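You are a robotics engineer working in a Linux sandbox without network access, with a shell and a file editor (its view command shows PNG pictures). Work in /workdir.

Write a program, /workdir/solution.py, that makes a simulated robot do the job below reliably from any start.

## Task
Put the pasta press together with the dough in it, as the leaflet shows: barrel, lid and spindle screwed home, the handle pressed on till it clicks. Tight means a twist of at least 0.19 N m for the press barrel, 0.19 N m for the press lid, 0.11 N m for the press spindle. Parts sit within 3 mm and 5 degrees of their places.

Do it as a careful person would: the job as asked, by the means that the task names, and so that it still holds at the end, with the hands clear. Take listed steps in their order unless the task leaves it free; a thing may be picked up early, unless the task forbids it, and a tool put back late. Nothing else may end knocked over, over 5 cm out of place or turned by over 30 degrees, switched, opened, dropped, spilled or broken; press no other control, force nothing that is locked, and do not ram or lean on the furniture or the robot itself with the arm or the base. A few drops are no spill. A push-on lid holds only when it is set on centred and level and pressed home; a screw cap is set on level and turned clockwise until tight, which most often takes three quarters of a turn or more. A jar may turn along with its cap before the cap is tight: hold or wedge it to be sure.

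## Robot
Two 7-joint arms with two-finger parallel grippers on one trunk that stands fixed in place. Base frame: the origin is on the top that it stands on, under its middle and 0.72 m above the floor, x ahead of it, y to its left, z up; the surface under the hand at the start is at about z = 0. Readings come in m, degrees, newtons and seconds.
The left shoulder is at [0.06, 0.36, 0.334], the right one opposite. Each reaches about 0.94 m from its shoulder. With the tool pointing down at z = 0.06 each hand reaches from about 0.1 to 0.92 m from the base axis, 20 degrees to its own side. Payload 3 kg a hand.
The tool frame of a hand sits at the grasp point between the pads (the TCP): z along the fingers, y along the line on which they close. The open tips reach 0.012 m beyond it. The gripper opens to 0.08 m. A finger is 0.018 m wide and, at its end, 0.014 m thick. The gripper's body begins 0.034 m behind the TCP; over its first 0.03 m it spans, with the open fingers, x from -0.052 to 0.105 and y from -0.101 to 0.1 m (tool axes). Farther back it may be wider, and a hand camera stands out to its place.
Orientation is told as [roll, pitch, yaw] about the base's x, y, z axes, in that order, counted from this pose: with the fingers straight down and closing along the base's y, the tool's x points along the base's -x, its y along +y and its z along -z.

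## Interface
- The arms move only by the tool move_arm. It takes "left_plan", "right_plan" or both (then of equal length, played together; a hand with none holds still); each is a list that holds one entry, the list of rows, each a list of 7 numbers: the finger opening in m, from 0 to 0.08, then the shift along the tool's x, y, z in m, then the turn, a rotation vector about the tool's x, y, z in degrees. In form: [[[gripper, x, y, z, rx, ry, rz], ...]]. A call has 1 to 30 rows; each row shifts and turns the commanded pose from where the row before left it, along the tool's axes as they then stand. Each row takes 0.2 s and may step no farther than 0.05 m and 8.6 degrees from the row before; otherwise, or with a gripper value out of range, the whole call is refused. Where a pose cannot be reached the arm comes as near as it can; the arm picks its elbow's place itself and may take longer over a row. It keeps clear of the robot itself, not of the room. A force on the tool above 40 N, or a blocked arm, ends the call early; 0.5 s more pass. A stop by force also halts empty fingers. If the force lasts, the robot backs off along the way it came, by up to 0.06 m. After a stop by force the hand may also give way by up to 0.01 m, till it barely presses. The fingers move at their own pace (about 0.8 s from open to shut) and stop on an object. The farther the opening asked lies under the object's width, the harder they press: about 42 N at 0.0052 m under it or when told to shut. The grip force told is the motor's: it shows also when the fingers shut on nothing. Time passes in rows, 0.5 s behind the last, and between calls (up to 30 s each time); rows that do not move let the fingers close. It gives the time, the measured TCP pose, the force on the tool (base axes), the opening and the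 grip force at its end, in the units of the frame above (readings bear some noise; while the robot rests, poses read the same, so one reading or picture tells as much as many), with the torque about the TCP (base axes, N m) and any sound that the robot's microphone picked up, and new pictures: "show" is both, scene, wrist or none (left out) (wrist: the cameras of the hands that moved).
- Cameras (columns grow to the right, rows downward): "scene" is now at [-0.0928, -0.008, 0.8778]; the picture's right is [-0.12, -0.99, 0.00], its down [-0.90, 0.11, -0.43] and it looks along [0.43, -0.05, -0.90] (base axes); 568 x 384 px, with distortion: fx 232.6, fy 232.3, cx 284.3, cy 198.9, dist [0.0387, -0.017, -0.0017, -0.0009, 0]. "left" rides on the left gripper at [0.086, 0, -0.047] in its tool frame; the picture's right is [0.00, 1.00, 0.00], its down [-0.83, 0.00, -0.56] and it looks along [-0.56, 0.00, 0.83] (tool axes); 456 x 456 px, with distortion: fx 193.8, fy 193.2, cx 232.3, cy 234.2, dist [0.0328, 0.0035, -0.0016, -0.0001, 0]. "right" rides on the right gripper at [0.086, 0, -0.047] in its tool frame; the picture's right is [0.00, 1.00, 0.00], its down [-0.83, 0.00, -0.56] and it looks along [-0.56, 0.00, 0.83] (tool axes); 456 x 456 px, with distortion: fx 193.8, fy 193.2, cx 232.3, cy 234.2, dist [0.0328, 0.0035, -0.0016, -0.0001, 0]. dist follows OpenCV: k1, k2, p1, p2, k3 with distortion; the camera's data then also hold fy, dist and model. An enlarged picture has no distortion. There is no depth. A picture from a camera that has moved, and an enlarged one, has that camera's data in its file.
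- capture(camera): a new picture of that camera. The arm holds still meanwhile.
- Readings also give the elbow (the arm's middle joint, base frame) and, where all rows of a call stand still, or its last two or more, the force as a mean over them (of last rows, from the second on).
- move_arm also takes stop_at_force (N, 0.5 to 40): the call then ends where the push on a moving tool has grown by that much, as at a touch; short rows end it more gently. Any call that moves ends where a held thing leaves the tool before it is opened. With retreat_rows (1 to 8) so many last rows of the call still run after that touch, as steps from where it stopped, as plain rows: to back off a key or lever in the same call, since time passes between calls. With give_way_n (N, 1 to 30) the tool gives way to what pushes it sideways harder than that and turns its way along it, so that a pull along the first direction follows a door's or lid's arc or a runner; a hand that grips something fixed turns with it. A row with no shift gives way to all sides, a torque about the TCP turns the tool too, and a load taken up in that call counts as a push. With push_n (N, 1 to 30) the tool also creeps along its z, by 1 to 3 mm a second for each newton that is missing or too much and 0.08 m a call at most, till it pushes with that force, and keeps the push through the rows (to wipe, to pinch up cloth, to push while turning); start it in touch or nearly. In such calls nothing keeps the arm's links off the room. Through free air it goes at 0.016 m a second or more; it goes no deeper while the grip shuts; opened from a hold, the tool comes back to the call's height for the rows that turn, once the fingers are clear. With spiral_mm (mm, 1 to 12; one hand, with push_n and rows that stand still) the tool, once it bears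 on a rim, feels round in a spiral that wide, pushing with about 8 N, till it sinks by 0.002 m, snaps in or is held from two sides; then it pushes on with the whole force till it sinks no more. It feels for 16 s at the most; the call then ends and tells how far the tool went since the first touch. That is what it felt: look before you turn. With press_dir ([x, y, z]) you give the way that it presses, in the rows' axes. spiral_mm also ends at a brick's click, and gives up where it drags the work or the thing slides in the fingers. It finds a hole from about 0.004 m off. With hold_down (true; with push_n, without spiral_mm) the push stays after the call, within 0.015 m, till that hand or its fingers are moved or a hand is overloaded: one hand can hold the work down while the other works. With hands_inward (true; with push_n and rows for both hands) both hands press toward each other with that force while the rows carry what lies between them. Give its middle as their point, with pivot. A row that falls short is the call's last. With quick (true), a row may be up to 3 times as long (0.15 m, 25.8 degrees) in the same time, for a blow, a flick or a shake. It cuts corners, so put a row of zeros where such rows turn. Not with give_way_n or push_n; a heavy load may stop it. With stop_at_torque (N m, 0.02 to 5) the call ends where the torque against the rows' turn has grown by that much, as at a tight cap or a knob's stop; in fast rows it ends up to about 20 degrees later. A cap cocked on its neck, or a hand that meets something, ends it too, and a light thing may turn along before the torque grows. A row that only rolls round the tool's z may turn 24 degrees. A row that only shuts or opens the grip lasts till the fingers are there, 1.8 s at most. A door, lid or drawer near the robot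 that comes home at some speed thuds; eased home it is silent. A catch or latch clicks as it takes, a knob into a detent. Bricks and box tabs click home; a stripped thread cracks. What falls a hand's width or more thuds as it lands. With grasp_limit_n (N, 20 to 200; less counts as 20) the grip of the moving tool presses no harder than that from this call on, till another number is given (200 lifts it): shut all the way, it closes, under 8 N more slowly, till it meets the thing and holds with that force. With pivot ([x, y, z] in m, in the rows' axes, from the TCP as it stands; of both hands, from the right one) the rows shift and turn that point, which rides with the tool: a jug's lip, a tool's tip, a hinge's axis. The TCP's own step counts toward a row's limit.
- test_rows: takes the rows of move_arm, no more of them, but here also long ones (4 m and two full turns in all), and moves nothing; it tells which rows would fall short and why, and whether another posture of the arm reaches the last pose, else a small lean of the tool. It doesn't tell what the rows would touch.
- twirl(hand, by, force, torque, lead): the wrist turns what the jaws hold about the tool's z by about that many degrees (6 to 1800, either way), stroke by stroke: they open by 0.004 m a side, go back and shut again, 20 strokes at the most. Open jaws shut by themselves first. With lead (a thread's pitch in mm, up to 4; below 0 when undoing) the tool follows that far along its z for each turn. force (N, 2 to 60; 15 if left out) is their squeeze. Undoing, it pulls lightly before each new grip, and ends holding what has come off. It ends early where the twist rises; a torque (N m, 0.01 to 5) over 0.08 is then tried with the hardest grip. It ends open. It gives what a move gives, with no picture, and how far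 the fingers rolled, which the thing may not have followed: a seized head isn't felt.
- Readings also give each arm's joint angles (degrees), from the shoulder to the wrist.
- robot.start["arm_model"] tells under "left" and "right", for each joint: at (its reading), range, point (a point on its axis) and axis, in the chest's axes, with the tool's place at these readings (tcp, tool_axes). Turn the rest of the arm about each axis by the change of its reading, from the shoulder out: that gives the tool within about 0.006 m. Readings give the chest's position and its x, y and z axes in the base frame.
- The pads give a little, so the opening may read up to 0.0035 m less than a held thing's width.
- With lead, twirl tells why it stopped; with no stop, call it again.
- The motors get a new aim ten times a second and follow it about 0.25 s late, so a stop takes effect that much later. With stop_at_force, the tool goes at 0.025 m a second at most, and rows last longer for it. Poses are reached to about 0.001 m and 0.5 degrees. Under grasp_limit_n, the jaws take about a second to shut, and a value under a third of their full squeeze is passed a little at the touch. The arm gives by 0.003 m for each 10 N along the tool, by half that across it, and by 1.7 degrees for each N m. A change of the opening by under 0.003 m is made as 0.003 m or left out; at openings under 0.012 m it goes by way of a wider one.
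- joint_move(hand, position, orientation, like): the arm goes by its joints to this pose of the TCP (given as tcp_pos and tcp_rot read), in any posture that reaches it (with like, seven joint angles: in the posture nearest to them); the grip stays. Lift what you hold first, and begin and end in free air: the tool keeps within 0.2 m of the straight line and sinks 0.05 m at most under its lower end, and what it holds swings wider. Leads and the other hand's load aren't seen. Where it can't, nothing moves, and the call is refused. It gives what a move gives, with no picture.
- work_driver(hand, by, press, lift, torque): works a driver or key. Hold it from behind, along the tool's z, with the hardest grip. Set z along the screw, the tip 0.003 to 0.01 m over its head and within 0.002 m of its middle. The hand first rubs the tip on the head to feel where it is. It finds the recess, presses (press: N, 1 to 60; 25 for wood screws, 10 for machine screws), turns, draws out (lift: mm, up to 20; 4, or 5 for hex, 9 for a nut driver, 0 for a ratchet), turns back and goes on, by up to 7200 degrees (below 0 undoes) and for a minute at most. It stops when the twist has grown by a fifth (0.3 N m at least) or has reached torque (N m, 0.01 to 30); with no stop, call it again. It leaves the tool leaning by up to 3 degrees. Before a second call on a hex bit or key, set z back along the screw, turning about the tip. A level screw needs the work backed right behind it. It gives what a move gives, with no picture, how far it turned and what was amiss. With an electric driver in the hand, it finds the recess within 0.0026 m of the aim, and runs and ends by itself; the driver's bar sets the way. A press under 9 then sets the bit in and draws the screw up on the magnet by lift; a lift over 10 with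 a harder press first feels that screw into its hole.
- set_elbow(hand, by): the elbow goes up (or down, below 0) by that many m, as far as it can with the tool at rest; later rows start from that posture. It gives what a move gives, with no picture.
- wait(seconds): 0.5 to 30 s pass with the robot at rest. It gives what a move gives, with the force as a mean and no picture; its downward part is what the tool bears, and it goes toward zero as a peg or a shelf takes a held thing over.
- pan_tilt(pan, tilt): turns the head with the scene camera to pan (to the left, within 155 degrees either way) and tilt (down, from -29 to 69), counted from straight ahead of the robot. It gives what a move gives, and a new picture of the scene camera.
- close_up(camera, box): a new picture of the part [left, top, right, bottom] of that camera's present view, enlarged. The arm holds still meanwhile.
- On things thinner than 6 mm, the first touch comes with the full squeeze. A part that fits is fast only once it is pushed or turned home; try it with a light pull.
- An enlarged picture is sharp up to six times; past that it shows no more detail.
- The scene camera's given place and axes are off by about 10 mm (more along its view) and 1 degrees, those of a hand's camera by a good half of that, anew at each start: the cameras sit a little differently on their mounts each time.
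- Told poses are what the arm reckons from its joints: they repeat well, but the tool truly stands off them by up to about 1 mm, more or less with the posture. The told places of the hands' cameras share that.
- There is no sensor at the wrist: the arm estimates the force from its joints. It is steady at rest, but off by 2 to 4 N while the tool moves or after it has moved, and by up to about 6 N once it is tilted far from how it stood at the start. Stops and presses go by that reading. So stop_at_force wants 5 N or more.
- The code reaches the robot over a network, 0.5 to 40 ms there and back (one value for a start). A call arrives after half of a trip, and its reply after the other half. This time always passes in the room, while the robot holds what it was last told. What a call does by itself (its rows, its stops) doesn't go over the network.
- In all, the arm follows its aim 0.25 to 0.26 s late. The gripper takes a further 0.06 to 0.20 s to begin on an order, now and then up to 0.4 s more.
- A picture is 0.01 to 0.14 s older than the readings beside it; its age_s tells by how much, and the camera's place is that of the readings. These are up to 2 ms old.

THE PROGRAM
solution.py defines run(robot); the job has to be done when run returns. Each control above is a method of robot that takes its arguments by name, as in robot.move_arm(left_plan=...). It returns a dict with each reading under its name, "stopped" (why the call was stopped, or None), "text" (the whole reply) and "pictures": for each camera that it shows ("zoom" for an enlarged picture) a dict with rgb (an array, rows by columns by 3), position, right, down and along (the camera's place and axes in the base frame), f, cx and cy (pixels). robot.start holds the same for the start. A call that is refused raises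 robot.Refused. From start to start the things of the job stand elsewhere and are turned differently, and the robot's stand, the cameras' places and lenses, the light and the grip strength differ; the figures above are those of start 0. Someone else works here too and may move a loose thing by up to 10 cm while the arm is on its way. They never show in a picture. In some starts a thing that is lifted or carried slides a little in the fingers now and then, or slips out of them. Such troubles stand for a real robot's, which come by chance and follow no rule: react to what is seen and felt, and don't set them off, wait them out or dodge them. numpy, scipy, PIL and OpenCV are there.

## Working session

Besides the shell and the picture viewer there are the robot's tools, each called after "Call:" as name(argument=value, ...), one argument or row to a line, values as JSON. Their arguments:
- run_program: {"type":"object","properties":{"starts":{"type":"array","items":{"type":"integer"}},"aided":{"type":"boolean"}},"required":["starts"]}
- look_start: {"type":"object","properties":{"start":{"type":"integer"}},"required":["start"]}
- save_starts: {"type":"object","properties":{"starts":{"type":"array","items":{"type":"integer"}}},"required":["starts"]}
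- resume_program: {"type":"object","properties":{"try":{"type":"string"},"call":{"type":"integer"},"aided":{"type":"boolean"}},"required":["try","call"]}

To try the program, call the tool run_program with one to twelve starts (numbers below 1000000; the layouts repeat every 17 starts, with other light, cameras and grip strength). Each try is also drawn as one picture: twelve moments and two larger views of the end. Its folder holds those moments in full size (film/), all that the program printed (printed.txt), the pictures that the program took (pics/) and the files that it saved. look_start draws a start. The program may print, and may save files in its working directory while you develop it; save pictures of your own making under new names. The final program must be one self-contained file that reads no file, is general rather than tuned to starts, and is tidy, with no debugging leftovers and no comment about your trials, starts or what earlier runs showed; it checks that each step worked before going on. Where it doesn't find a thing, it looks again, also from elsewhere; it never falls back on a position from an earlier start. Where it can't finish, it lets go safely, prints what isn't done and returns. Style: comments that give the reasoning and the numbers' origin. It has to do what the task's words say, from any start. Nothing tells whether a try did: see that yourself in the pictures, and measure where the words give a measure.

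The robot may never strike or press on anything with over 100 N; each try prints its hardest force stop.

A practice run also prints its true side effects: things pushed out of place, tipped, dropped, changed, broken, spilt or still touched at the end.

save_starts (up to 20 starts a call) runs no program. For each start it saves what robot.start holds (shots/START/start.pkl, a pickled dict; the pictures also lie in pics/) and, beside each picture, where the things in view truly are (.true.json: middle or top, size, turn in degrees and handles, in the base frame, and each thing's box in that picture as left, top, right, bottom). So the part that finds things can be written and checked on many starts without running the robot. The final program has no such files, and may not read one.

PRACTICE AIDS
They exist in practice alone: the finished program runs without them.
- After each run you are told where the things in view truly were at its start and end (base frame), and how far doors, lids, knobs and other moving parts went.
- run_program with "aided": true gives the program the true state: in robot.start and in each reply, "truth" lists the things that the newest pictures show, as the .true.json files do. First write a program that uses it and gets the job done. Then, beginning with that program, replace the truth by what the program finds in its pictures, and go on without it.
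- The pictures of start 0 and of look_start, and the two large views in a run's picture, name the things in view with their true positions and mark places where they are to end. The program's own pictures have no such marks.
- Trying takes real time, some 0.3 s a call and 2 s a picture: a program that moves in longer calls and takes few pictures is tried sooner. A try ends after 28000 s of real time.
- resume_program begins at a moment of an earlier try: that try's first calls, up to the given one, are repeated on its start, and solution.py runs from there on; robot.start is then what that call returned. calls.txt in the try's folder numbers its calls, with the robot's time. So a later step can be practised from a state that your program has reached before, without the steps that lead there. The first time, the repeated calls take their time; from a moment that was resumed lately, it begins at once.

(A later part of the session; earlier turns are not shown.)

```bash
cd /workdir; grep TRIAL runs/051_start8516/log.txt | cut -c1-220; echo; grep TRIAL runs/051_start8500/log.txt | cut -c1-220; cat dev/x9.py
```

```text
[121 c63] TRIAL air A 54.0/0.2/1.0s 46.9/0.0/1.1s 46.9/0.1 46.9/0.0/1.1s
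[127 c63] TRIAL air B 54.0/0.1/1.1s 50.0/0.0/0.9s 46.9/0.2/0.9s 46.9/0.1 46.9/0.1/1.1s
[133 c63] TRIAL air C 54.0/0.0/1.1s 46.9/0.1/1.9s 46.9/0.0 46.9/0.1/1.1s
[138 c63] TRIAL air D 53.8/0.1/1.1s 48.6/0.0/1.1s 48.6/0.1 48.6/0.1/1.1s
[144 c63] TRIAL air A 53.8/0.0/1.2s 46.7/0.0/1.1s 46.7/0.1 46.7/0.0/1.1s
[149 c63] TRIAL air B 53.8/0.1/0.9s 50.7/0.1/0.9s 46.7/0.2/0.9s 46.7/0.0 46.7/0.1/1.1s
[156 c63] TRIAL air C 53.8/0.0/1.1s 46.7/0.1/1.9s 46.7/0.0 46.7/0.1/1.1s
[161 c63] TRIAL air D 53.8/0.0/1.1s 47.3/0.0/1.1s 47.3/0.0 47.3/0.1/1.2s
[166 c63] TRIAL air A 54.3/0.0/1.1s 47.3/0.0/1.1s 47.3/0.1 47.3/0.0/1.1s
[172 c63] TRIAL air B 54.3/0.0/1.1s 50.3/0.0/1.1s 47.3/0.1/0.9s 47.3/0.0 47.3/0.1/1.2s
[179 c63] TRIAL air C 54.3/0.1/1.1s 47.3/0.0/1.9s 47.3/0.0 47.3/0.1/1.1s
[184 c63] TRIAL air D 55.5/0.0/1.3s 47.3/0.1/1.1s 47.3/0.1 47.3/0.0/1.1s
[190 c63] TRIAL air A 54.3/0.1/1.1s 47.3/0.1/1.1s 47.3/0.1 47.3/0.1/1.1s
[196 c63] TRIAL air B 54.3/0.1/1.3s 50.3/0.1/1.1s 47.3/0.1/1.0s 47.3/0.1 47.3/0.1/1.1s
[202 c63] TRIAL air C 54.3/0.1/1.1s 47.3/0.0/1.9s 47.3/0.0 47.3/0.0/1.1s
[207 c63] TRIAL air D 55.5/0.0/1.1s 47.5/0.0/1.2s 47.5/0.0 47.5/0.1/1.1s
[212 c63] TRIAL air A 53.6/0.1/1.1s 47.5/0.0/1.1s 47.5/0.0 47.5/0.0/1.1s
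[218 c63] TRIAL air B 53.6/0.0/1.1s 50.5/0.0/0.9s 47.5/0.1/1.0s 47.5/0.1 47.5/0.1/1.1s
[224 c63] TRIAL air C 53.6/0.1/1.1s 47.5/0.0/1.9s 47.5/0.0 47.5/0.0/1.1s
[230 c63] TRIAL air D 53.6/0.1/1.1s 48.5/0.1/1.2s 48.5/0.1 48.5/0.1/1.1s
[235 c63] TRIAL air A 53.6/0.0/1.1s 47.5/0.1/1.1s 47.5/0.1 47.5/0.0/1.1s
[241 c63] TRIAL air B 53.6/0.1/1.1s 50.5/0.1/1.0s 47.5/0.0/0.9s 47.5/0.1 47.5/0.1/1.1s
[247 c63] TRIAL air C 53.6/0.0/1.1s 47.5/0.0/2.1s 47.5/0.1 47.5/0.0/1.1s
[252 c63] TRIAL air D 53.6/0.1/1.1s 48.5/0.0/1.1s 48.5/0.0 48.5/0.0/1.1s
[258 c63] TRIAL air A 53.6/0.1/1.1s 47.5/0.1/1.3s 47.5/0.0 47.5/0.1/1.1s
[264 c63] TRIAL air B 53.6/0.0/1.1s 50.5/0.0/0.9s 47.5/0.0/0.9s 47.5/0.0 47.5/0.0/1.1s
[270 c63] TRIAL air C 53.6/0.1/1.1s 47.5/0.1/1.9s 47.5/0.0 47.5/0.2/1.2s
[275 c63] TRIAL air D 53.6/0.0/1.1s 48.5/0.1/1.1s 48.5/0.0 48.5/0.0/1.1s
[281 c63] TRIAL air A 53.6/0.1/1.3s 47.5/0.0/1.1s 47.5/0.1 47.5/0.1/1.2s
[286 c63] TRIAL air B 53.6/0.0/1.1s 50.5/0.0/0.9s 47.5/0.0/0.9s 47.5/0.3 47.5/0.1/1.1s
[293 c63] TRIAL air C 53.6/0.1/1.1s 47.5/0.1/1.9s 47.5/0.1 47.5/0.0/1.2s
[298 c63] TRIAL air D 53.6/0.0/1.1s 48.5/0.0/1.1s 48.5/0.0 48.5/0.1/1.1s
[303 c63] TRIAL air A 53.6/0.0/1.1s 47.5/0.0/1.1s 47.5/0.0 47.5/0.0/1.2s
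[309 c63] TRIAL air B 53.6/0.1/1.1s 50.5/0.1/0.9s 47.5/0.1/0.9s 47.5/0.0 47.5/0.0/1.1s
[315 c63] TRIAL air C 53.6/0.0/1.1s 47.5/0.1/1.9s 47.5/0.0 47.5/0.0/1.1s
[320 c63] TRIAL air D 53.6/0.1/1.1s 48.5/0.1/1.1s 48.5/0.0 48.5/0.0/1.1s
[326 c63] TRIAL air A 53.6/0.1/1.1s 47.5/0.0/1.1s 47.5/0.1 47.5/0.1/1.2s
[332 c63] TRIAL air B 53.6/0.1/1.1s 50.5/0.1/0.9s 47.5/0.0/0.9s 47.5/0.0 47.5/0.0/1.1s
[338 c63] TRIAL air C 53.6/0.1/1.2s 47.5/0.1/1.9s 47.5/0.0 47.5/0.0/1.1s
[343 c63] TRIAL air D 53.6/0.0/1.1s 48.5/0.1/1.1s 48.5/0.1 48.5/0.0/1.1s
[348 c63] TRIAL air A 53.6/0.1/1.2s 47.5/0.1/1.1s 47.5/0.1 47.5/0.2/1.1s
[354 c63] TRIAL air B 53.6/0.1/1.1s 50.5/0.0/0.9s 47.5/0.1/0.9s 47.5/0.0 47.5/0.1/1.1s
[360 c63] TRIAL air C 53.6/0.0/1.2s 47.5/0.0/1.9s 47.5/0.1 47.5/0.1/1.1s
[365 c63] TRIAL air D 53.6/0.1/1.1s 47.1/0.0/1.1s 47.1/0.1 47.1/0.0/1.1s
[371 c63] TRIAL air A 54.1/0.1/1.2s 47.1/0.0/1.1s 47.1/0.0 47.1/0.0/1.1s
[377 c63] TRIAL air B 54.1/0.0/1.1s 50.2/0.1/0.9s 47.1/0.2/0.9s 47.1/0.0 47.1/0.0/1.2s
[383 c63] TRIAL air C 54.1/0.1/1.1s 47.1/0.1/1.9s 47.1/0.0 47.1/0.0/1.1s
[388 c63] TRIAL air D 55.3/0.0/1.1s 47.1/0.1/1.1s 47.1/0.0 47.1/0.0/1.1s
[394 c63] TRIAL air A 54.1/0.1/1.1s 47.1/0.0/1.1s 47.1/0.0 47.1/0.1/1.1s
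[400 c63] TRIAL air B 54.1/0.1/1.1s 50.2/0.1/0.9s 47.1/0.0/0.9s 47.1/0.0 47.1/0.0/1.1s
[406 c63] TRIAL air C 54.1/0.2/1.1s 47.1/0.1/1.9s 47.1/0.1 47.1/0.0/1.1s
[411 c63] TRIAL air D 55.3/0.2/1.1s 47.3/0.1/1.1s 47.3/0.0 47.3/0.1/1.2s
[416 c63] TRIAL air A 54.3/0.0/1.1s 47.3/0.1/1.1s 47.3/0.1 47.3/0.1/1.1s
[422 c63] TRIAL air B 54.3/0.2/1.1s 50.3/0.1/1.1s 47.3/0.1/0.9s 47.3/0.0 47.3/0.1/1.1s
[428 c63] TRIAL air C 54.3/0.0/1.1s 47.3/0.0/1.9s 47.3/0.1 47.3/0.0/1.1s
[434 c63] TRIAL air D 54.0/0.1/1.1s 47.1/0.0/1.2s 47.1/0.1 47.1/0.1/1.1s
[439 c63] TRIAL air A 54.1/0.1/1.1s 47.1/0.3/1.1s 47.1/0.0 47.1/0.1/1.1s
[446 c63] TRIAL air B 54.1/0.1/1.1s 50.2/0.1/1.0s 47.1/0.1/1.4s 47.1/0.0 47.1/0.0/1.1s
[452 c63] TRIAL air C 54.1/0.0/1.1s 47.1/0.0/1.9s 47.1/0.0 47.1/0.0/1.1s
[457 c63] TRIAL air D 55.1/0.1/1.1s 46.9/0.1/1.1s 46.9/0.0 46.9/0.0/1.1s
[462 c63] TRIAL air A 54.0/0.1/1.1s 46.9/0.0/1.1s 46.9/0.1 46.9/0.1/1.1s
[468 c63] TRIAL air B 54.0/0.0/1.1s 50.0/0.0/0.9s 46.9/0.1/0.9s 46.9/0.1 46.9/0.0/1.1s
[474 c63] TRIAL air C 54.0/0.0/1.1s 46.9/0.0/1.9s 46.9/0.1 46.9/0.1/1.1s
[480 c63] TRIAL air D 54.1/0.0/1.1s 46.2/0.1/1.6s 46.2/0.1 46.2/0.0/1.1s
[486 c63] TRIAL dough A 39.1/0.1/1.3s 31.0/2.9/1.2s! 31.0/3.0 31.0/3.4/1.1s
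[491 c63] TRIAL dough B 39.0/0.0/1.1s 35.0/0.0/0.9s 29.8/4.6/1.2s! 31.9/6.9 26.2/14.8/0.5s!
[498 c63] TRIAL dough C 39.1/0.1/1.1s 32.1/0.0/1.9s 32.1/0.0 32.1/0.0/1.1s
[503 c63] TRIAL dough D 40.3/0.1/1.1s 32.1/0.0/1.3s 32.1/0.0 32.1/0.0/1.1s
[508 c63] TRIAL dough A 39.1/0.1/1.1s 32.1/0.0/1.1s 32.1/0.0 32.1/0.2/1.1s
[514 c63] TRIAL dough B 39.1/0.0/1.2s 35.2/0.1/1.1s 32.1/0.0/0.9s 32.1/0.2 32.1/0.1/1.1s
[520 c63] TRIAL dough C 39.1/0.1/1.1s 32.1/0.1/1.9s 32.1/0.0 32.1/0.1/1.1s
[526 c63] TRIAL dough D 40.3/0.0/1.1s 32.1/0.1/1.1s 32.1/0.0 32.1/0.0/1.1s
[531 c63] TRIAL dough A 39.1/0.1/1.1s 32.1/0.1/1.1s 32.1/0.1 32.1/0.1/1.1s
[537 c63] TRIAL dough B 39.1/0.1/1.1s 35.2/0.1/0.9s 32.1/0.0/0.9s 32.1/0.0 32.1/0.1/1.1s
[543 c63] TRIAL dough C 39.1/0.1/1.1s 32.1/0.0/1.9s 32.1/0.0 32.1/0.2/1.2s
[548 c63] TRIAL dough D 38.8/0.0/1.1s 31.9/0.0/1.1s 31.9/0.2 31.9/0.2/1.1s
[554 c63] TRIAL dough A 39.0/0.0/1.1s 31.9/0.1/1.1s 31.9/0.0 31.9/0.1/1.2s
[560 c63] TRIAL dough B 39.0/0.0/1.1s 35.0/0.0/0.9s 31.9/0.0/0.9s 31.9/0.0 31.9/0.0/1.1s
[566 c63] TRIAL dough C 39.0/0.1/1.1s 31.9/0.0/1.9s 31.9/0.1 31.9/0.1/1.2s
[571 c63] TRIAL dough D 39.9/0.1/1.3s 31.9/0.0/1.1s 31.9/0.1 31.9/0.1/1.1s
[576 c63] TRIAL dough A 39.0/0.1/1.1s 31.9/0.2/1.2s 31.9/0.1 31.9/0.0/1.1s
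[582 c63] TRIAL dough B 39.0/0.0/1.1s 35.0/0.1/0.9s 31.9/0.1/0.9s 31.9/0.1 31.9/0.0/1.1s
[588 c63] TRIAL dough C 39.0/0.1/1.2s 31.9/0.0/1.9s 31.9/0.0 31.9/0.2/1.1s
[594 c63] TRIAL dough D 39.9/0.0/1.1s 31.5/0.1/1.1s 31.5/0.5 31.5/0.1/1.1s
[599 c63] TRIAL dough A 38.6/0.1/1.2s 31.5/0.0/1.1s 31.5/0.1 31.5/0.1/1.1s
[605 c63] TRIAL dough B 38.6/0.0/1.1s 35.5/0.0/0.9s 31.5/0.0/0.9s 31.5/0.1 31.5/0.0/1.1s
[611 c63] TRIAL dough C 38.6/0.1/1.1s 31.5/0.0/1.9s 31.5/0.1 31.5/0.1/1.1s
[616 c63] TRIAL dough D 38.6/0.1/0.9s 30.8/0.7/1.6s 31.0/1.1 30.8/0.7/1.1s
[622 c63] TRIAL dough A 38.8/0.1/1.1s 31.7/0.0/1.1s 31.7/0.1 31.7/0.0/1.1s
[628 c63] TRIAL dough B 38.8/0.1/1.1s 34.8/0.2/0.9s 31.7/0.1/0.9s 31.7/0.0 31.7/0.1/1.2s
[634 c63] TRIAL dough C 38.8/0.1/1.1s 31.7/0.1/1.9s 31.7/0.1 31.7/0.1/1.1s
[639 c63] TRIAL dough D 39.7/0.0/1.1s 31.9/0.0/1.1s 31.9/0.0 31.9/0.1/1.2s
[644 c63] TRIAL dough A 39.0/0.0/1.1s 31.9/0.1/1.1s 31.9/0.0 31.9/0.1/1.1s
[651 c63] TRIAL dough B 39.0/0.0/1.1s 35.0/0.0/0.9s 31.9/0.0/0.9s 31.9/0.0 31.9/0.0/1.2s
[657 c63] TRIAL dough C 39.0/0.1/1.1s 31.9/0.0/1.9s 31.9/0.1 31.9/0.1/1.1s
[662 c63] TRIAL dough D 40.1/0.0/1.1s 32.1/0.1/1.1s 32.1/0.0 32.1/0.0/1.2s
[668 c63] TRIAL dough A 39.1/0.1/1.1s 32.1/0.1/1.1s 32.1/0.0 32.1/0.0/1.1s
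[674 c63] TRIAL dough B 39.1/0.1/1.1s 35.2/0.0/0.9s 32.1/0.0/1.0s 32.1/0.2 32.1/0.1/1.1s
[680 c63] TRIAL dough C 39.1/0.1/1.1s 32.1/0.1/1.9s 32.1/0.0 32.1/0.1/1.1s
[685 c63] TRIAL dough D 40.1/0.1/1.1s 32.1/0.2/1.2s 32.1/0.0 32.1/0.0/1.1s
[690 c63] TRIAL dough A 39.1/0.1/1.1s 32.1/0.0/0.9s 32.1/0.1 32.1/0.1/1.1s
[696 c63] TRIAL dough B 39.1/0.1/1.1s 35.2/0.1/1.0s 32.1/0.2/0.9s 32.1/0.0 32.1/0.2/1.1s
[702 c63] TRIAL dough C 39.1/0.1/1.1s 32.1/0.1/1.9s 32.1/0.0 32.1/0.1/1.1s
[708 c63] TRIAL dough D 40.1/0.1/1.2s 32.1/0.1/1.1s 32.1/0.0 32.1/0.0/1.1s
[713 c64] TRIAL dough A 39.1/0.0/1.1s 32.1/0.1/1.1s 32.1/0.0 32.1/0.1/1.1s
[719 c64] TRIAL dough B 39.1/0.1/1.1s 35.2/0.0/0.9s 32.1/0.0/0.9s 32.1/0.1 32.1/0.0/1.1s
[725 c64] TRIAL dough C 39.1/0.0/1.1s 32.1/0.0/2.1s 32.1/0.0 32.1/0.1/1.1s
[730 c64] TRIAL dough D 38.8/0.1/1.1s 31.9/0.1/1.1s 31.9/0.0 31.9/0.1/1.1s
[736 c64] TRIAL dough A 39.0/0.1/1.1s 31.9/0.0/1.1s 31.9/0.0 31.9/0.1/1.1s
[742 c64] TRIAL dough B 39.0/0.0/1.1s 35.0/0.0/0.9s 31.9/0.2/0.9s 31.9/0.1 31.9/0.1/1.1s
[748 c64] TRIAL dough C 39.0/0.1/1.1s 31.9/0.1/1.9s 31.9/0.0 31.9/0.1/1.2s
[753 c64] TRIAL dough D 38.6/0.0/1.1s 31.5/0.1/1.1s 31.5/0.0 31.5/0.2/1.1s
[758 c64] TRIAL dough A 38.6/0.0/1.1s 31.5/0.1/1.1s 31.5/0.1 31.5/0.1/1.1s
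[764 c64] TRIAL dough B 38.6/0.0/1.1s 34.6/0.1/0.9s 31.5/0.1/0.9s 31.5/0.0 31.5/0.1/1.1s
[770 c64] TRIAL dough C 38.6/0.0/1.1s 31.5/0.2/1.9s 31.5/0.0 31.5/0.0/1.2s
[776 c64] TRIAL dough D 38.6/0.1/1.1s 30.8/1.1/1.6s 30.8/0.4 30.8/0.3/1.1s
[781 c64] TRIAL dough A 38.8/0.1/1.1s 31.7/0.1/1.2s 31.7/0.0 31.7/0.1/1.1s
[787 c64] TRIAL dough B 38.8/0.0/1.1s 34.8/0.1/0.9s 31.7/0.1/0.9s 31.7/0.0 31.7/0.0/1.1s
[793 c64] TRIAL dough C 38.8/0.0/1.2s 31.7/0.0/1.9s 31.7/0.0 31.7/0.1/1.1s
[799 c64] TRIAL dough D 39.7/0.0/1.1s 31.5/0.4/1.3s 31.5/0.3 31.5/0.3/1.1s
[804 c64] TRIAL dough A 38.6/0.1/1.1s 31.5/0.0/1.1s 31.5/0.0 31.5/0.3/1.1s
[810 c64] TRIAL dough B 38.6/0.0/0.9s 35.5/0.1/0.9s 31.5/0.2/0.9s 31.5/0.5 31.5/0.2/1.2s
[816 c64] TRIAL dough C 38.6/0.0/1.1s 31.5/0.1/1.9s 31.5/0.0 31.5/0.0/1.1s
[822 c64] TRIAL dough D 38.6/0.1/1.1s 30.8/0.9/1.6s 30.8/0.6 30.8/0.3/1.2s
[827 c64] TRIAL dough A 38.8/0.1/1.1s 31.7/0.0/1.1s 31.7/0.0 31.7/0.2/1.1s
[833 c64] TRIAL dough B 38.8/0.1/1.1s 34.8/0.1/0.9s 31.7/0.1/0.9s 31.7/0.1 31.7/0.0/1.2s
[839 c64] TRIAL dough C 38.8/0.1/1.1s 31.7/0.1/1.9s 31.7/0.0 31.7/0.0/1.1s
[845 c64] TRIAL dough D 39.7/0.0/1.1s 31.7/0.0/1.1s 31.7/0.0 31.7/0.1/1.2s

[137 c70] TRIAL air A 54.1/0.0/1.0s 46.9/0.1/1.1s 46.9/0.0 46.9/0.1/1.1s
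[143 c70] TRIAL air B 54.1/0.0/1.1s 49.9/0.1/1.0s 46.9/0.0/0.9s 46.9/0.0 46.9/0.1/1.1s
[149 c70] TRIAL air C 54.1/0.0/1.1s 46.9/0.0/2.0s 46.9/0.0 46.9/0.0/1.1s
[154 c70] TRIAL air D 55.0/0.1/1.1s 46.7/0.0/1.1s 46.7/0.0 46.7/0.1/1.2s
[159 c70] TRIAL air A 53.6/0.1/1.1s 46.7/0.0/1.1s 46.7/0.0 46.7/0.0/1.1s
[165 c70] TRIAL air B 53.6/0.0/1.1s 50.6/0.1/0.9s 46.7/0.0/0.9s 46.7/0.1 46.7/0.1/1.1s
[171 c71] TRIAL air C 53.6/0.0/0.9s 46.7/0.1/1.9s 46.7/0.0 46.7/0.1/1.1s
[177 c71] TRIAL air D 54.5/0.0/1.2s 46.7/0.2/1.6s 46.7/0.0 46.7/0.0/1.1s
[182 c71] TRIAL air A 53.6/0.1/1.1s 46.7/0.1/1.1s 46.7/0.0 46.7/0.0/1.1s
[189 c71] TRIAL air B 53.6/0.1/1.2s 50.6/0.2/0.9s 46.7/0.1/0.9s 46.7/0.1 46.7/0.0/1.1s
[195 c71] TRIAL air C 53.6/0.0/1.2s 46.7/0.2/1.9s 46.7/0.1 46.7/0.1/1.1s
[200 c71] TRIAL air D 54.5/0.1/1.1s 46.7/0.0/1.7s 46.7/0.1 46.7/0.1/1.1s
[206 c71] TRIAL air A 53.6/0.2/1.1s 46.7/0.0/1.1s 46.7/0.0 46.7/0.1/1.1s
[212 c71] TRIAL air B 53.6/0.0/1.1s 50.6/0.0/0.9s 46.7/0.0/0.9s 46.7/0.2 46.7/0.1/1.1s
[218 c71] TRIAL air C 53.6/0.1/1.1s 46.7/0.0/1.9s 46.7/0.1 46.7/0.1/1.2s
[224 c71] TRIAL air D 54.5/0.0/1.1s 46.7/0.0/1.6s 46.7/0.1 46.7/0.1/1.2s
[229 c71] TRIAL air A 53.6/0.2/1.1s 46.7/0.1/1.1s 46.7/0.0 46.7/0.2/1.1s
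[235 c71] TRIAL air B 53.6/0.1/1.1s 50.6/0.1/0.9s 46.7/0.1/0.9s 46.7/0.0 46.7/0.1/1.1s
[242 c71] TRIAL air C 53.6/0.0/1.1s 46.7/0.1/1.9s 46.7/0.0 46.7/0.0/1.1s
[247 c71] TRIAL air D 54.5/0.1/1.2s 46.7/0.0/1.1s 46.7/0.0 46.7/0.1/1.1s
[252 c71] TRIAL air A 53.6/0.2/1.1s 46.7/0.1/1.2s 46.7/0.0 46.7/0.0/1.1s
[258 c71] TRIAL air B 53.6/0.0/1.1s 50.6/0.1/0.9s 46.7/0.1/1.0s 46.7/0.0 46.7/0.1/1.1s
[264 c71] TRIAL air C 53.6/0.1/1.1s 46.7/0.0/1.9s 46.7/0.1 46.7/0.1/1.1s
[270 c71] TRIAL air D 54.7/0.0/0.9s 46.7/0.1/1.1s 46.7/0.0 46.7/0.0/1.2s
[275 c71] TRIAL air A 53.6/0.1/0.9s 46.7/0.0/1.1s 46.7/0.0 46.7/0.0/1.1s
[281 c71] TRIAL air B 53.6/0.1/1.1s 50.6/0.1/0.9s 46.7/0.1/0.9s 46.7/0.0 46.7/0.0/1.1s
[287 c71] TRIAL air C 53.6/0.0/1.1s 46.7/0.1/1.9s 46.7/0.0 46.7/0.1/1.1s
[292 c71] TRIAL air D 54.5/0.1/1.2s 46.5/0.1/1.6s 46.5/0.1 46.5/0.1/1.1s
[298 c71] TRIAL air A 54.5/0.2/1.2s 47.4/0.2/1.1s 47.4/0.1 47.4/0.0/1.1s
[304 c71] TRIAL air B 54.5/0.0/1.1s 50.4/0.0/1.1s 47.4/0.2/1.0s 47.4/0.1 47.4/0.1/1.1s
[310 c71] TRIAL air C 54.5/0.0/1.1s 47.4/0.1/1.9s 47.4/0.0 47.4/0.0/1.1s
[315 c71] TRIAL air D 55.4/0.1/1.1s 47.4/0.2/1.1s 47.4/0.1 47.4/0.1/1.2s
[321 c71] TRIAL air A 54.5/0.1/1.1s 47.4/0.1/1.1s 47.4/0.0 47.4/0.0/1.1s
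[327 c71] TRIAL air B 54.5/0.1/1.1s 50.4/0.0/1.1s 47.4/0.0/0.9s 47.4/0.1 47.4/0.0/1.1s
[333 c71] TRIAL air C 54.5/0.1/1.1s 47.4/0.0/1.9s 47.4/0.2 47.4/0.0/1.1s
[338 c71] TRIAL air D 55.4/0.1/1.2s 47.4/0.0/1.1s 47.4/0.1 47.4/0.1/1.1s
[344 c71] TRIAL air A 54.3/0.0/1.3s 47.4/0.1/1.2s 47.4/0.1 47.4/0.0/1.1s
[350 c71] TRIAL air B 54.3/0.1/1.1s 50.4/0.1/1.0s 47.4/0.0/0.9s 47.4/0.0 47.4/0.1/1.1s
[356 c71] TRIAL air C 54.3/0.1/1.1s 47.4/0.0/2.0s 47.4/0.0 47.4/0.1/1.1s
[361 c71] TRIAL air D 55.2/0.0/1.1s 47.4/0.1/1.1s 47.4/0.0 47.4/0.0/1.2s
[366 c71] TRIAL air A 54.5/0.1/1.1s 47.4/0.1/1.1s 47.4/0.1 47.4/0.0/1.1s
[373 c71] TRIAL air B 54.5/0.1/1.1s 50.4/0.0/1.1s 47.4/0.1/0.9s 47.4/0.1 47.4/0.0/1.1s
[379 c71] TRIAL air C 54.5/0.1/1.1s 47.4/0.1/1.9s 47.4/0.0 47.4/0.1/1.1s
[384 c71] TRIAL air D 55.4/0.0/1.2s 47.4/0.1/1.1s 47.4/0.0 47.4/0.1/1.1s
[390 c71] TRIAL air A 54.3/0.0/1.1s 47.4/0.0/1.2s 47.4/0.1 47.4/0.1/1.1s
[396 c71] TRIAL air B 54.3/0.1/1.3s 50.4/0.0/1.1s 47.4/0.1/1.0s 47.4/0.1 47.4/0.1/1.1s
[402 c71] TRIAL air C 54.3/0.0/1.1s 47.4/0.0/1.9s 47.4/0.0 47.4/0.0/1.1s
[408 c71] TRIAL air D 55.2/0.1/1.1s 47.6/0.0/1.1s 47.6/0.0 47.6/0.1/1.2s
[413 c71] TRIAL air A 54.5/0.1/1.1s 47.6/0.1/1.1s 47.6/0.1 47.6/0.0/1.1s
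[419 c71] TRIAL air B 54.5/0.0/1.2s 50.6/0.0/1.1s 47.6/0.2/0.9s 47.6/0.0 47.6/0.0/1.1s
[425 c71] TRIAL air C 54.5/0.0/1.1s 47.6/0.0/1.9s 47.6/0.1 47.6/0.0/1.1s
[431 c71] TRIAL air D 54.1/0.2/1.2s 46.0/0.2/1.6s 46.0/0.0 46.0/0.1/1.2s
[436 c71] TRIAL air A 54.1/0.3/1.1s 47.1/0.0/1.1s 47.1/0.1 47.1/0.0/1.1s
[442 c71] TRIAL air B 54.1/0.0/1.1s 50.1/0.0/0.9s 47.1/0.1/0.9s 47.1/0.1 47.1/0.1/1.1s
[449 c71] TRIAL air C 54.1/0.1/1.1s 47.1/0.1/1.9s 47.1/0.0 47.1/0.0/1.1s
[454 c71] TRIAL air D 54.3/0.1/1.2s 46.2/0.0/1.6s 46.2/0.2 46.2/0.1/1.1s
[460 c71] TRIAL air A 54.3/0.0/1.2s 47.1/0.1/1.1s 47.1/0.1 47.1/0.0/1.1s
[466 c71] TRIAL air B 54.3/0.0/1.1s 50.1/0.0/1.0s 47.1/0.2/0.9s 47.1/0.1 47.1/0.0/1.1s
[472 c71] TRIAL air C 54.3/0.1/1.1s 47.1/0.1/2.0s 47.1/0.0 47.1/0.0/1.1s
[478 c71] TRIAL air D 53.8/0.1/1.1s 46.0/0.0/1.6s 46.0/0.0 46.0/0.1/1.1s
[483 c71] TRIAL air A 53.8/0.0/1.1s 46.9/0.0/1.1s 46.9/0.0 46.9/0.1/1.2s
[489 c71] TRIAL air B 53.8/0.1/1.1s 49.9/0.2/0.9s 46.9/0.0/0.9s 46.9/0.1 46.9/0.0/1.2s
[495 c71] TRIAL air C 53.8/0.1/1.1s 46.9/0.0/1.9s 46.9/0.1 46.9/0.2/1.1s
[501 c71] TRIAL air D 55.0/0.0/1.1s 46.9/0.1/1.1s 46.9/0.1 46.9/0.1/1.1s
[506 c71] TRIAL dough A 38.9/0.1/1.4s 32.2/1.6/1.1s 32.2/1.8 32.2/2.1/1.1s
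[512 c71] TRIAL dough B 38.4/0.1/1.1s 35.2/0.2/1.0s 32.0/2.5/0.9s 32.0/1.7 32.0/1.8/0.5s!
[518 c71] TRIAL dough C 38.9/0.1/1.1s 32.2/1.7/1.9s 32.2/1.7 32.2/2.0/1.2s
[523 c71] TRIAL dough D 38.4/0.0/1.1s 29.9/5.0/1.4s! 32.2/4.5 26.2/15.3/0.6s!
[528 c71] TRIAL dough A 39.1/0.0/1.1s 30.1/1.7/1.3s 30.1/2.3 30.1/2.4/1.1s
[534 c71] TRIAL dough B 39.1/0.0/1.1s 35.2/0.0/0.9s 30.1/3.4/0.9s 29.9/2.5 29.9/2.3/1.1s
[540 c71] TRIAL dough C 39.1/0.1/1.1s 30.1/2.3/2.1s 30.1/2.3 30.1/2.0/1.1s
[546 c71] TRIAL dough D 40.0/0.0/1.1s 30.1/2.2/1.3s 30.4/1.4 30.1/1.8/1.1s
[552 c71] TRIAL dough A 39.1/0.0/1.1s 30.1/1.7/1.4s 30.1/1.6 30.1/2.3/1.1s
[558 c71] TRIAL dough B 39.1/0.1/1.1s 35.2/0.2/1.0s 30.1/2.5/0.9s 30.1/2.0 30.1/1.7/1.1s
[564 c71] TRIAL dough C 39.1/0.0/1.1s 29.9/1.9/2.2s 29.9/2.9 29.9/2.1/1.1s
[569 c71] TRIAL dough D 40.0/0.1/1.1s 30.1/3.3/1.1s 29.9/2.0 29.9/1.7/1.2s
[575 c71] TRIAL dough A 39.1/0.1/1.1s 30.1/2.2/1.1s 29.9/2.1 29.9/1.7/1.1s
[581 c71] TRIAL dough B 39.1/0.1/1.1s 35.0/0.0/0.9s 30.4/3.3/0.9s 29.9/2.1 29.9/2.5/1.1s
[587 c71] TRIAL dough C 39.1/0.0/1.1s 29.9/2.3/2.1s 29.9/2.0 30.1/1.9/1.1s
[592 c71] TRIAL dough D 38.6/0.0/1.1s 32.2/2.1/1.1s 32.2/2.0 32.2/1.9/1.1s
[598 c71] TRIAL dough A 39.1/0.1/1.2s 30.1/2.6/1.3s 30.1/2.0 30.1/2.4/1.1s
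[604 c71] TRIAL dough B 39.1/0.1/1.1s 35.2/0.0/1.0s 30.1/3.2/0.9s 29.9/2.1 29.9/3.0/1.1s
[610 c71] TRIAL dough C 39.1/0.0/1.1s 29.9/2.6/2.1s 29.9/2.2 29.9/2.5/1.1s
[616 c71] TRIAL dough D 40.0/0.1/1.1s 30.1/1.9/1.1s 29.9/1.9 29.9/1.4/1.2s
[622 c71] TRIAL dough A 39.1/0.1/1.1s 32.9/0.1/1.9s 32.9/0.2 32.9/0.1/1.1s
[628 c71] TRIAL dough B 38.9/0.0/1.1s 35.0/0.0/0.9s 30.1/3.2/0.9s 32.9/0.2 32.9/0.0/1.2s
[634 c71] TRIAL dough C 39.1/0.1/1.1s 32.9/0.1/1.9s 32.9/0.1 32.9/0.0/1.1s
[639 c71] TRIAL dough D 38.6/0.1/1.1s 32.7/0.0/1.1s 32.7/0.0 32.7/0.1/1.1s
[645 c71] TRIAL dough A 38.6/0.1/1.2s 32.2/0.9/1.1s 32.2/1.2 32.2/1.5/1.1s
[651 c71] TRIAL dough B 39.1/0.1/1.1s 35.2/0.2/1.0s 30.1/3.0/0.9s 32.9/0.0 32.9/0.1/1.1s
[657 c71] TRIAL dough C 38.9/0.0/1.1s 31.7/1.8/2.0s 31.7/1.0 31.7/2.0/1.1s
[662 c71] TRIAL dough D 39.8/0.1/1.1s 32.4/0.1/1.1s 32.4/0.0 32.4/0.0/1.1s
[668 c71] TRIAL dough A 38.4/0.1/1.1s 32.0/1.8/1.3s 32.0/1.5 32.0/1.7/1.2s
[674 c71] TRIAL dough B 38.9/0.1/1.1s 35.0/0.0/0.9s 32.2/1.6/0.9s 32.2/1.7 32.2/1.4/1.2s
[680 c71] TRIAL dough C 39.1/0.2/1.1s 32.9/0.1/2.1s 32.9/0.6 32.9/0.3/1.1s
[685 c71] TRIAL dough D 39.8/0.1/1.2s 32.2/0.9/1.1s 32.2/0.6 32.2/1.1/1.1s
[695 c71] TRIAL dough A 39.1/0.0/1.1s 32.2/0.2/5.8s 32.2/0.2 32.2/0.2/1.1s
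[701 c71] TRIAL dough B 39.1/0.0/1.1s 35.2/0.1/1.1s 32.2/0.1/1.0s 32.2/0.0 32.2/0.1/1.1s
[708 c71] TRIAL dough C 39.3/0.0/1.5s 32.2/0.0/2.2s 32.2/0.1 32.2/0.1/1.1s
[713 c71] TRIAL dough D 40.3/0.1/1.1s 32.0/2.3/1.1s 32.0/2.9 32.0/2.8/1.2s
[723 c71] TRIAL dough A 39.1/0.1/1.1s 32.2/1.0/5.7s 32.2/1.0 32.2/0.6/1.1s
[729 c71] TRIAL dough B 39.1/0.1/1.1s 35.2/0.0/1.1s 32.2/0.2/0.9s 32.2/0.0 32.2/0.5/1.2s
[735 c71] TRIAL dough C 39.1/0.0/1.1s 32.2/0.3/1.7s 32.2/0.0 32.2/0.1/1.1s
[741 c71] TRIAL dough D 38.9/0.0/1.2s 31.5/2.9/1.6s 31.5/2.4 31.5/3.0/1.1s
[746 c71] TRIAL dough A 38.6/0.0/1.2s 32.2/1.8/1.1s 32.2/1.7 32.2/2.1/1.1s
[752 c71] TRIAL dough B 39.1/0.1/1.1s 35.2/0.1/1.2s 32.2/0.3/0.9s 32.2/0.1 32.2/0.3/1.1s
[759 c71] TRIAL dough C 39.1/0.0/1.1s 32.2/0.1/2.0s 32.2/0.0 32.2/0.1/1.1s
[764 c71] TRIAL dough D 40.3/0.1/1.1s 32.2/0.1/1.1s 32.2/0.0 32.2/0.0/1.1s
[769 c71] TRIAL dough A 39.1/0.1/1.1s 32.2/0.1/1.3s 32.2/0.1 32.2/0.0/1.2s
[776 c71] TRIAL dough B 39.1/0.0/1.1s 35.2/0.0/1.1s 32.2/0.1/0.9s 32.2/0.0 32.2/0.1/1.1s
[782 c71] TRIAL dough C 39.1/0.0/1.1s 32.2/0.1/1.9s 32.2/0.0 32.2/0.0/1.1s
[787 c71] TRIAL dough D 40.3/0.1/1.1s 32.2/0.0/1.1s 32.2/0.1 32.2/0.1/1.1s
[792 c71] TRIAL dough A 39.1/0.1/1.2s 32.2/0.1/1.1s 32.2/0.2 32.2/0.0/1.1s
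[799 c71] TRIAL dough B 39.1/0.0/1.1s 35.2/0.0/1.2s 32.2/0.1/0.9s 32.2/0.1 32.2/0.1/1.1s
[805 c71] TRIAL dough C 39.1/0.1/1.1s 32.2/0.0/2.0s 32.2/0.0 32.2/0.1/1.1s
[810 c71] TRIAL dough D 38.9/0.1/1.1s 32.2/1.3/1.1s 32.2/1.5 32.2/0.7/1.1s
[815 c71] TRIAL dough A 39.1/0.1/1.1s 32.2/0.6/1.1s 32.2/0.2 32.2/0.6/1.1s
[822 c71] TRIAL dough B 39.1/0.0/1.1s 35.2/0.0/1.1s 32.2/0.1/0.9s 32.2/0.1 32.2/0.0/1.2s
[828 c71] TRIAL dough C 39.1/0.1/1.1s 32.2/0.0/2.1s 32.2/0.0 32.2/0.1/1.1s
[833 c71] TRIAL dough D 38.4/0.1/1.2s 32.7/0.1/1.1s 32.7/0.0 32.7/0.1/1.1s
[838 c71] TRIAL dough A 38.6/0.1/1.1s 32.2/2.6/1.2s 32.2/2.5 32.2/2.7/1.1s
[844 c71] TRIAL dough B 39.1/0.1/1.1s 35.2/0.0/1.2s 32.2/0.1/0.9s 32.2/0.0 32.2/0.0/1.1s
[855 c71] TRIAL dough C 39.1/0.0/1.1s 32.2/0.1/6.6s 32.2/0.0 32.2/0.0/1.1s
[860 c71] TRIAL dough D 40.3/0.0/1.1s 32.2/3.2/1.1s 32.2/3.2 32.2/3.4/1.1s
[870 c71] TRIAL dough A 39.1/0.1/1.1s 32.2/0.7/5.7s 32.2/0.5 32.2/0.3/1.2s
[876 c71] TRIAL dough B 39.3/0.2/1.1s 35.2/0.1/1.1s 30.1/3.1/0.9s 32.9/0.1 32.9/0.1/1.1s
[883 c71] TRIAL dough C 38.9/0.0/1.1s 32.2/1.4/1.9s 32.2/1.5 32.2/1.0/1.1s
[889 c71] TRIAL dough D 40.3/0.1/1.2s 32.2/0.1/2.0s 32.2/0.5 32.2/0.3/1.1s
# ---- development: how the jaws close on the dough
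def _work(self):
    for arm in self.mover.arms: self.looker.calibrate(arm)
    self.looker.survey([STAND, HOLDER, *SEATS, BOARD]); self.mover.floor=0.0
    self.scene.fitted={DIE:0.1021,BARREL:0.1}
    for p in (DIE,BARREL): self.scene.loose['x'] if 0 else None
    fit=self.scene.fitted; self.scene.fitted={}
    route=Router(self.mover,DOUGH).first()
    def grip(h,arm,part,hold):
        def row(ws,**o):
            t=arm.link.reading['t']
            arm.link.call('move_arm',**{arm.side+'_plan':[[[w*MM,0,0,0,0,0,0] for w in ws]]},**o)
            r=arm.link.reading
            return f"{arm.opening/MM:.1f}/{arm.squeeze:.1f}/{r['t']-t:.1f}s{'!' if r['stopped'] else ''}"
        def wait():
            arm.link.call('wait',seconds=0.5); return f"{arm.opening/MM:.1f}/{arm.squeeze:.1f}"
        for where,W in (('air',50.0),('dough',34.8)):
            for n in range(16):
                for s in 'ABCD':
                    lim={'grasp_limit_n':20 if s=='D' else 200}
                    out=[row([W+4]*2,**lim)]
                    if s in 'AD': out+=[row([W-3]*2),wait(),row([W-3]*3)]
                    if s=='B': out+=[row([W+0.3]*2),row([W-3]*2),wait(),row([W-3]*3)]
                    if s=='C': out+=[row([W-3]*6),wait(),row([W-3]*3)]
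                    _say('TRIAL',where,s,*out)
                    row([W+10])
        raise Hopeless('done')
    Handler.grip=grip
    self.handler.take(DOUGH,route)
Job.work=_work
Job.leave=lambda s:None
```

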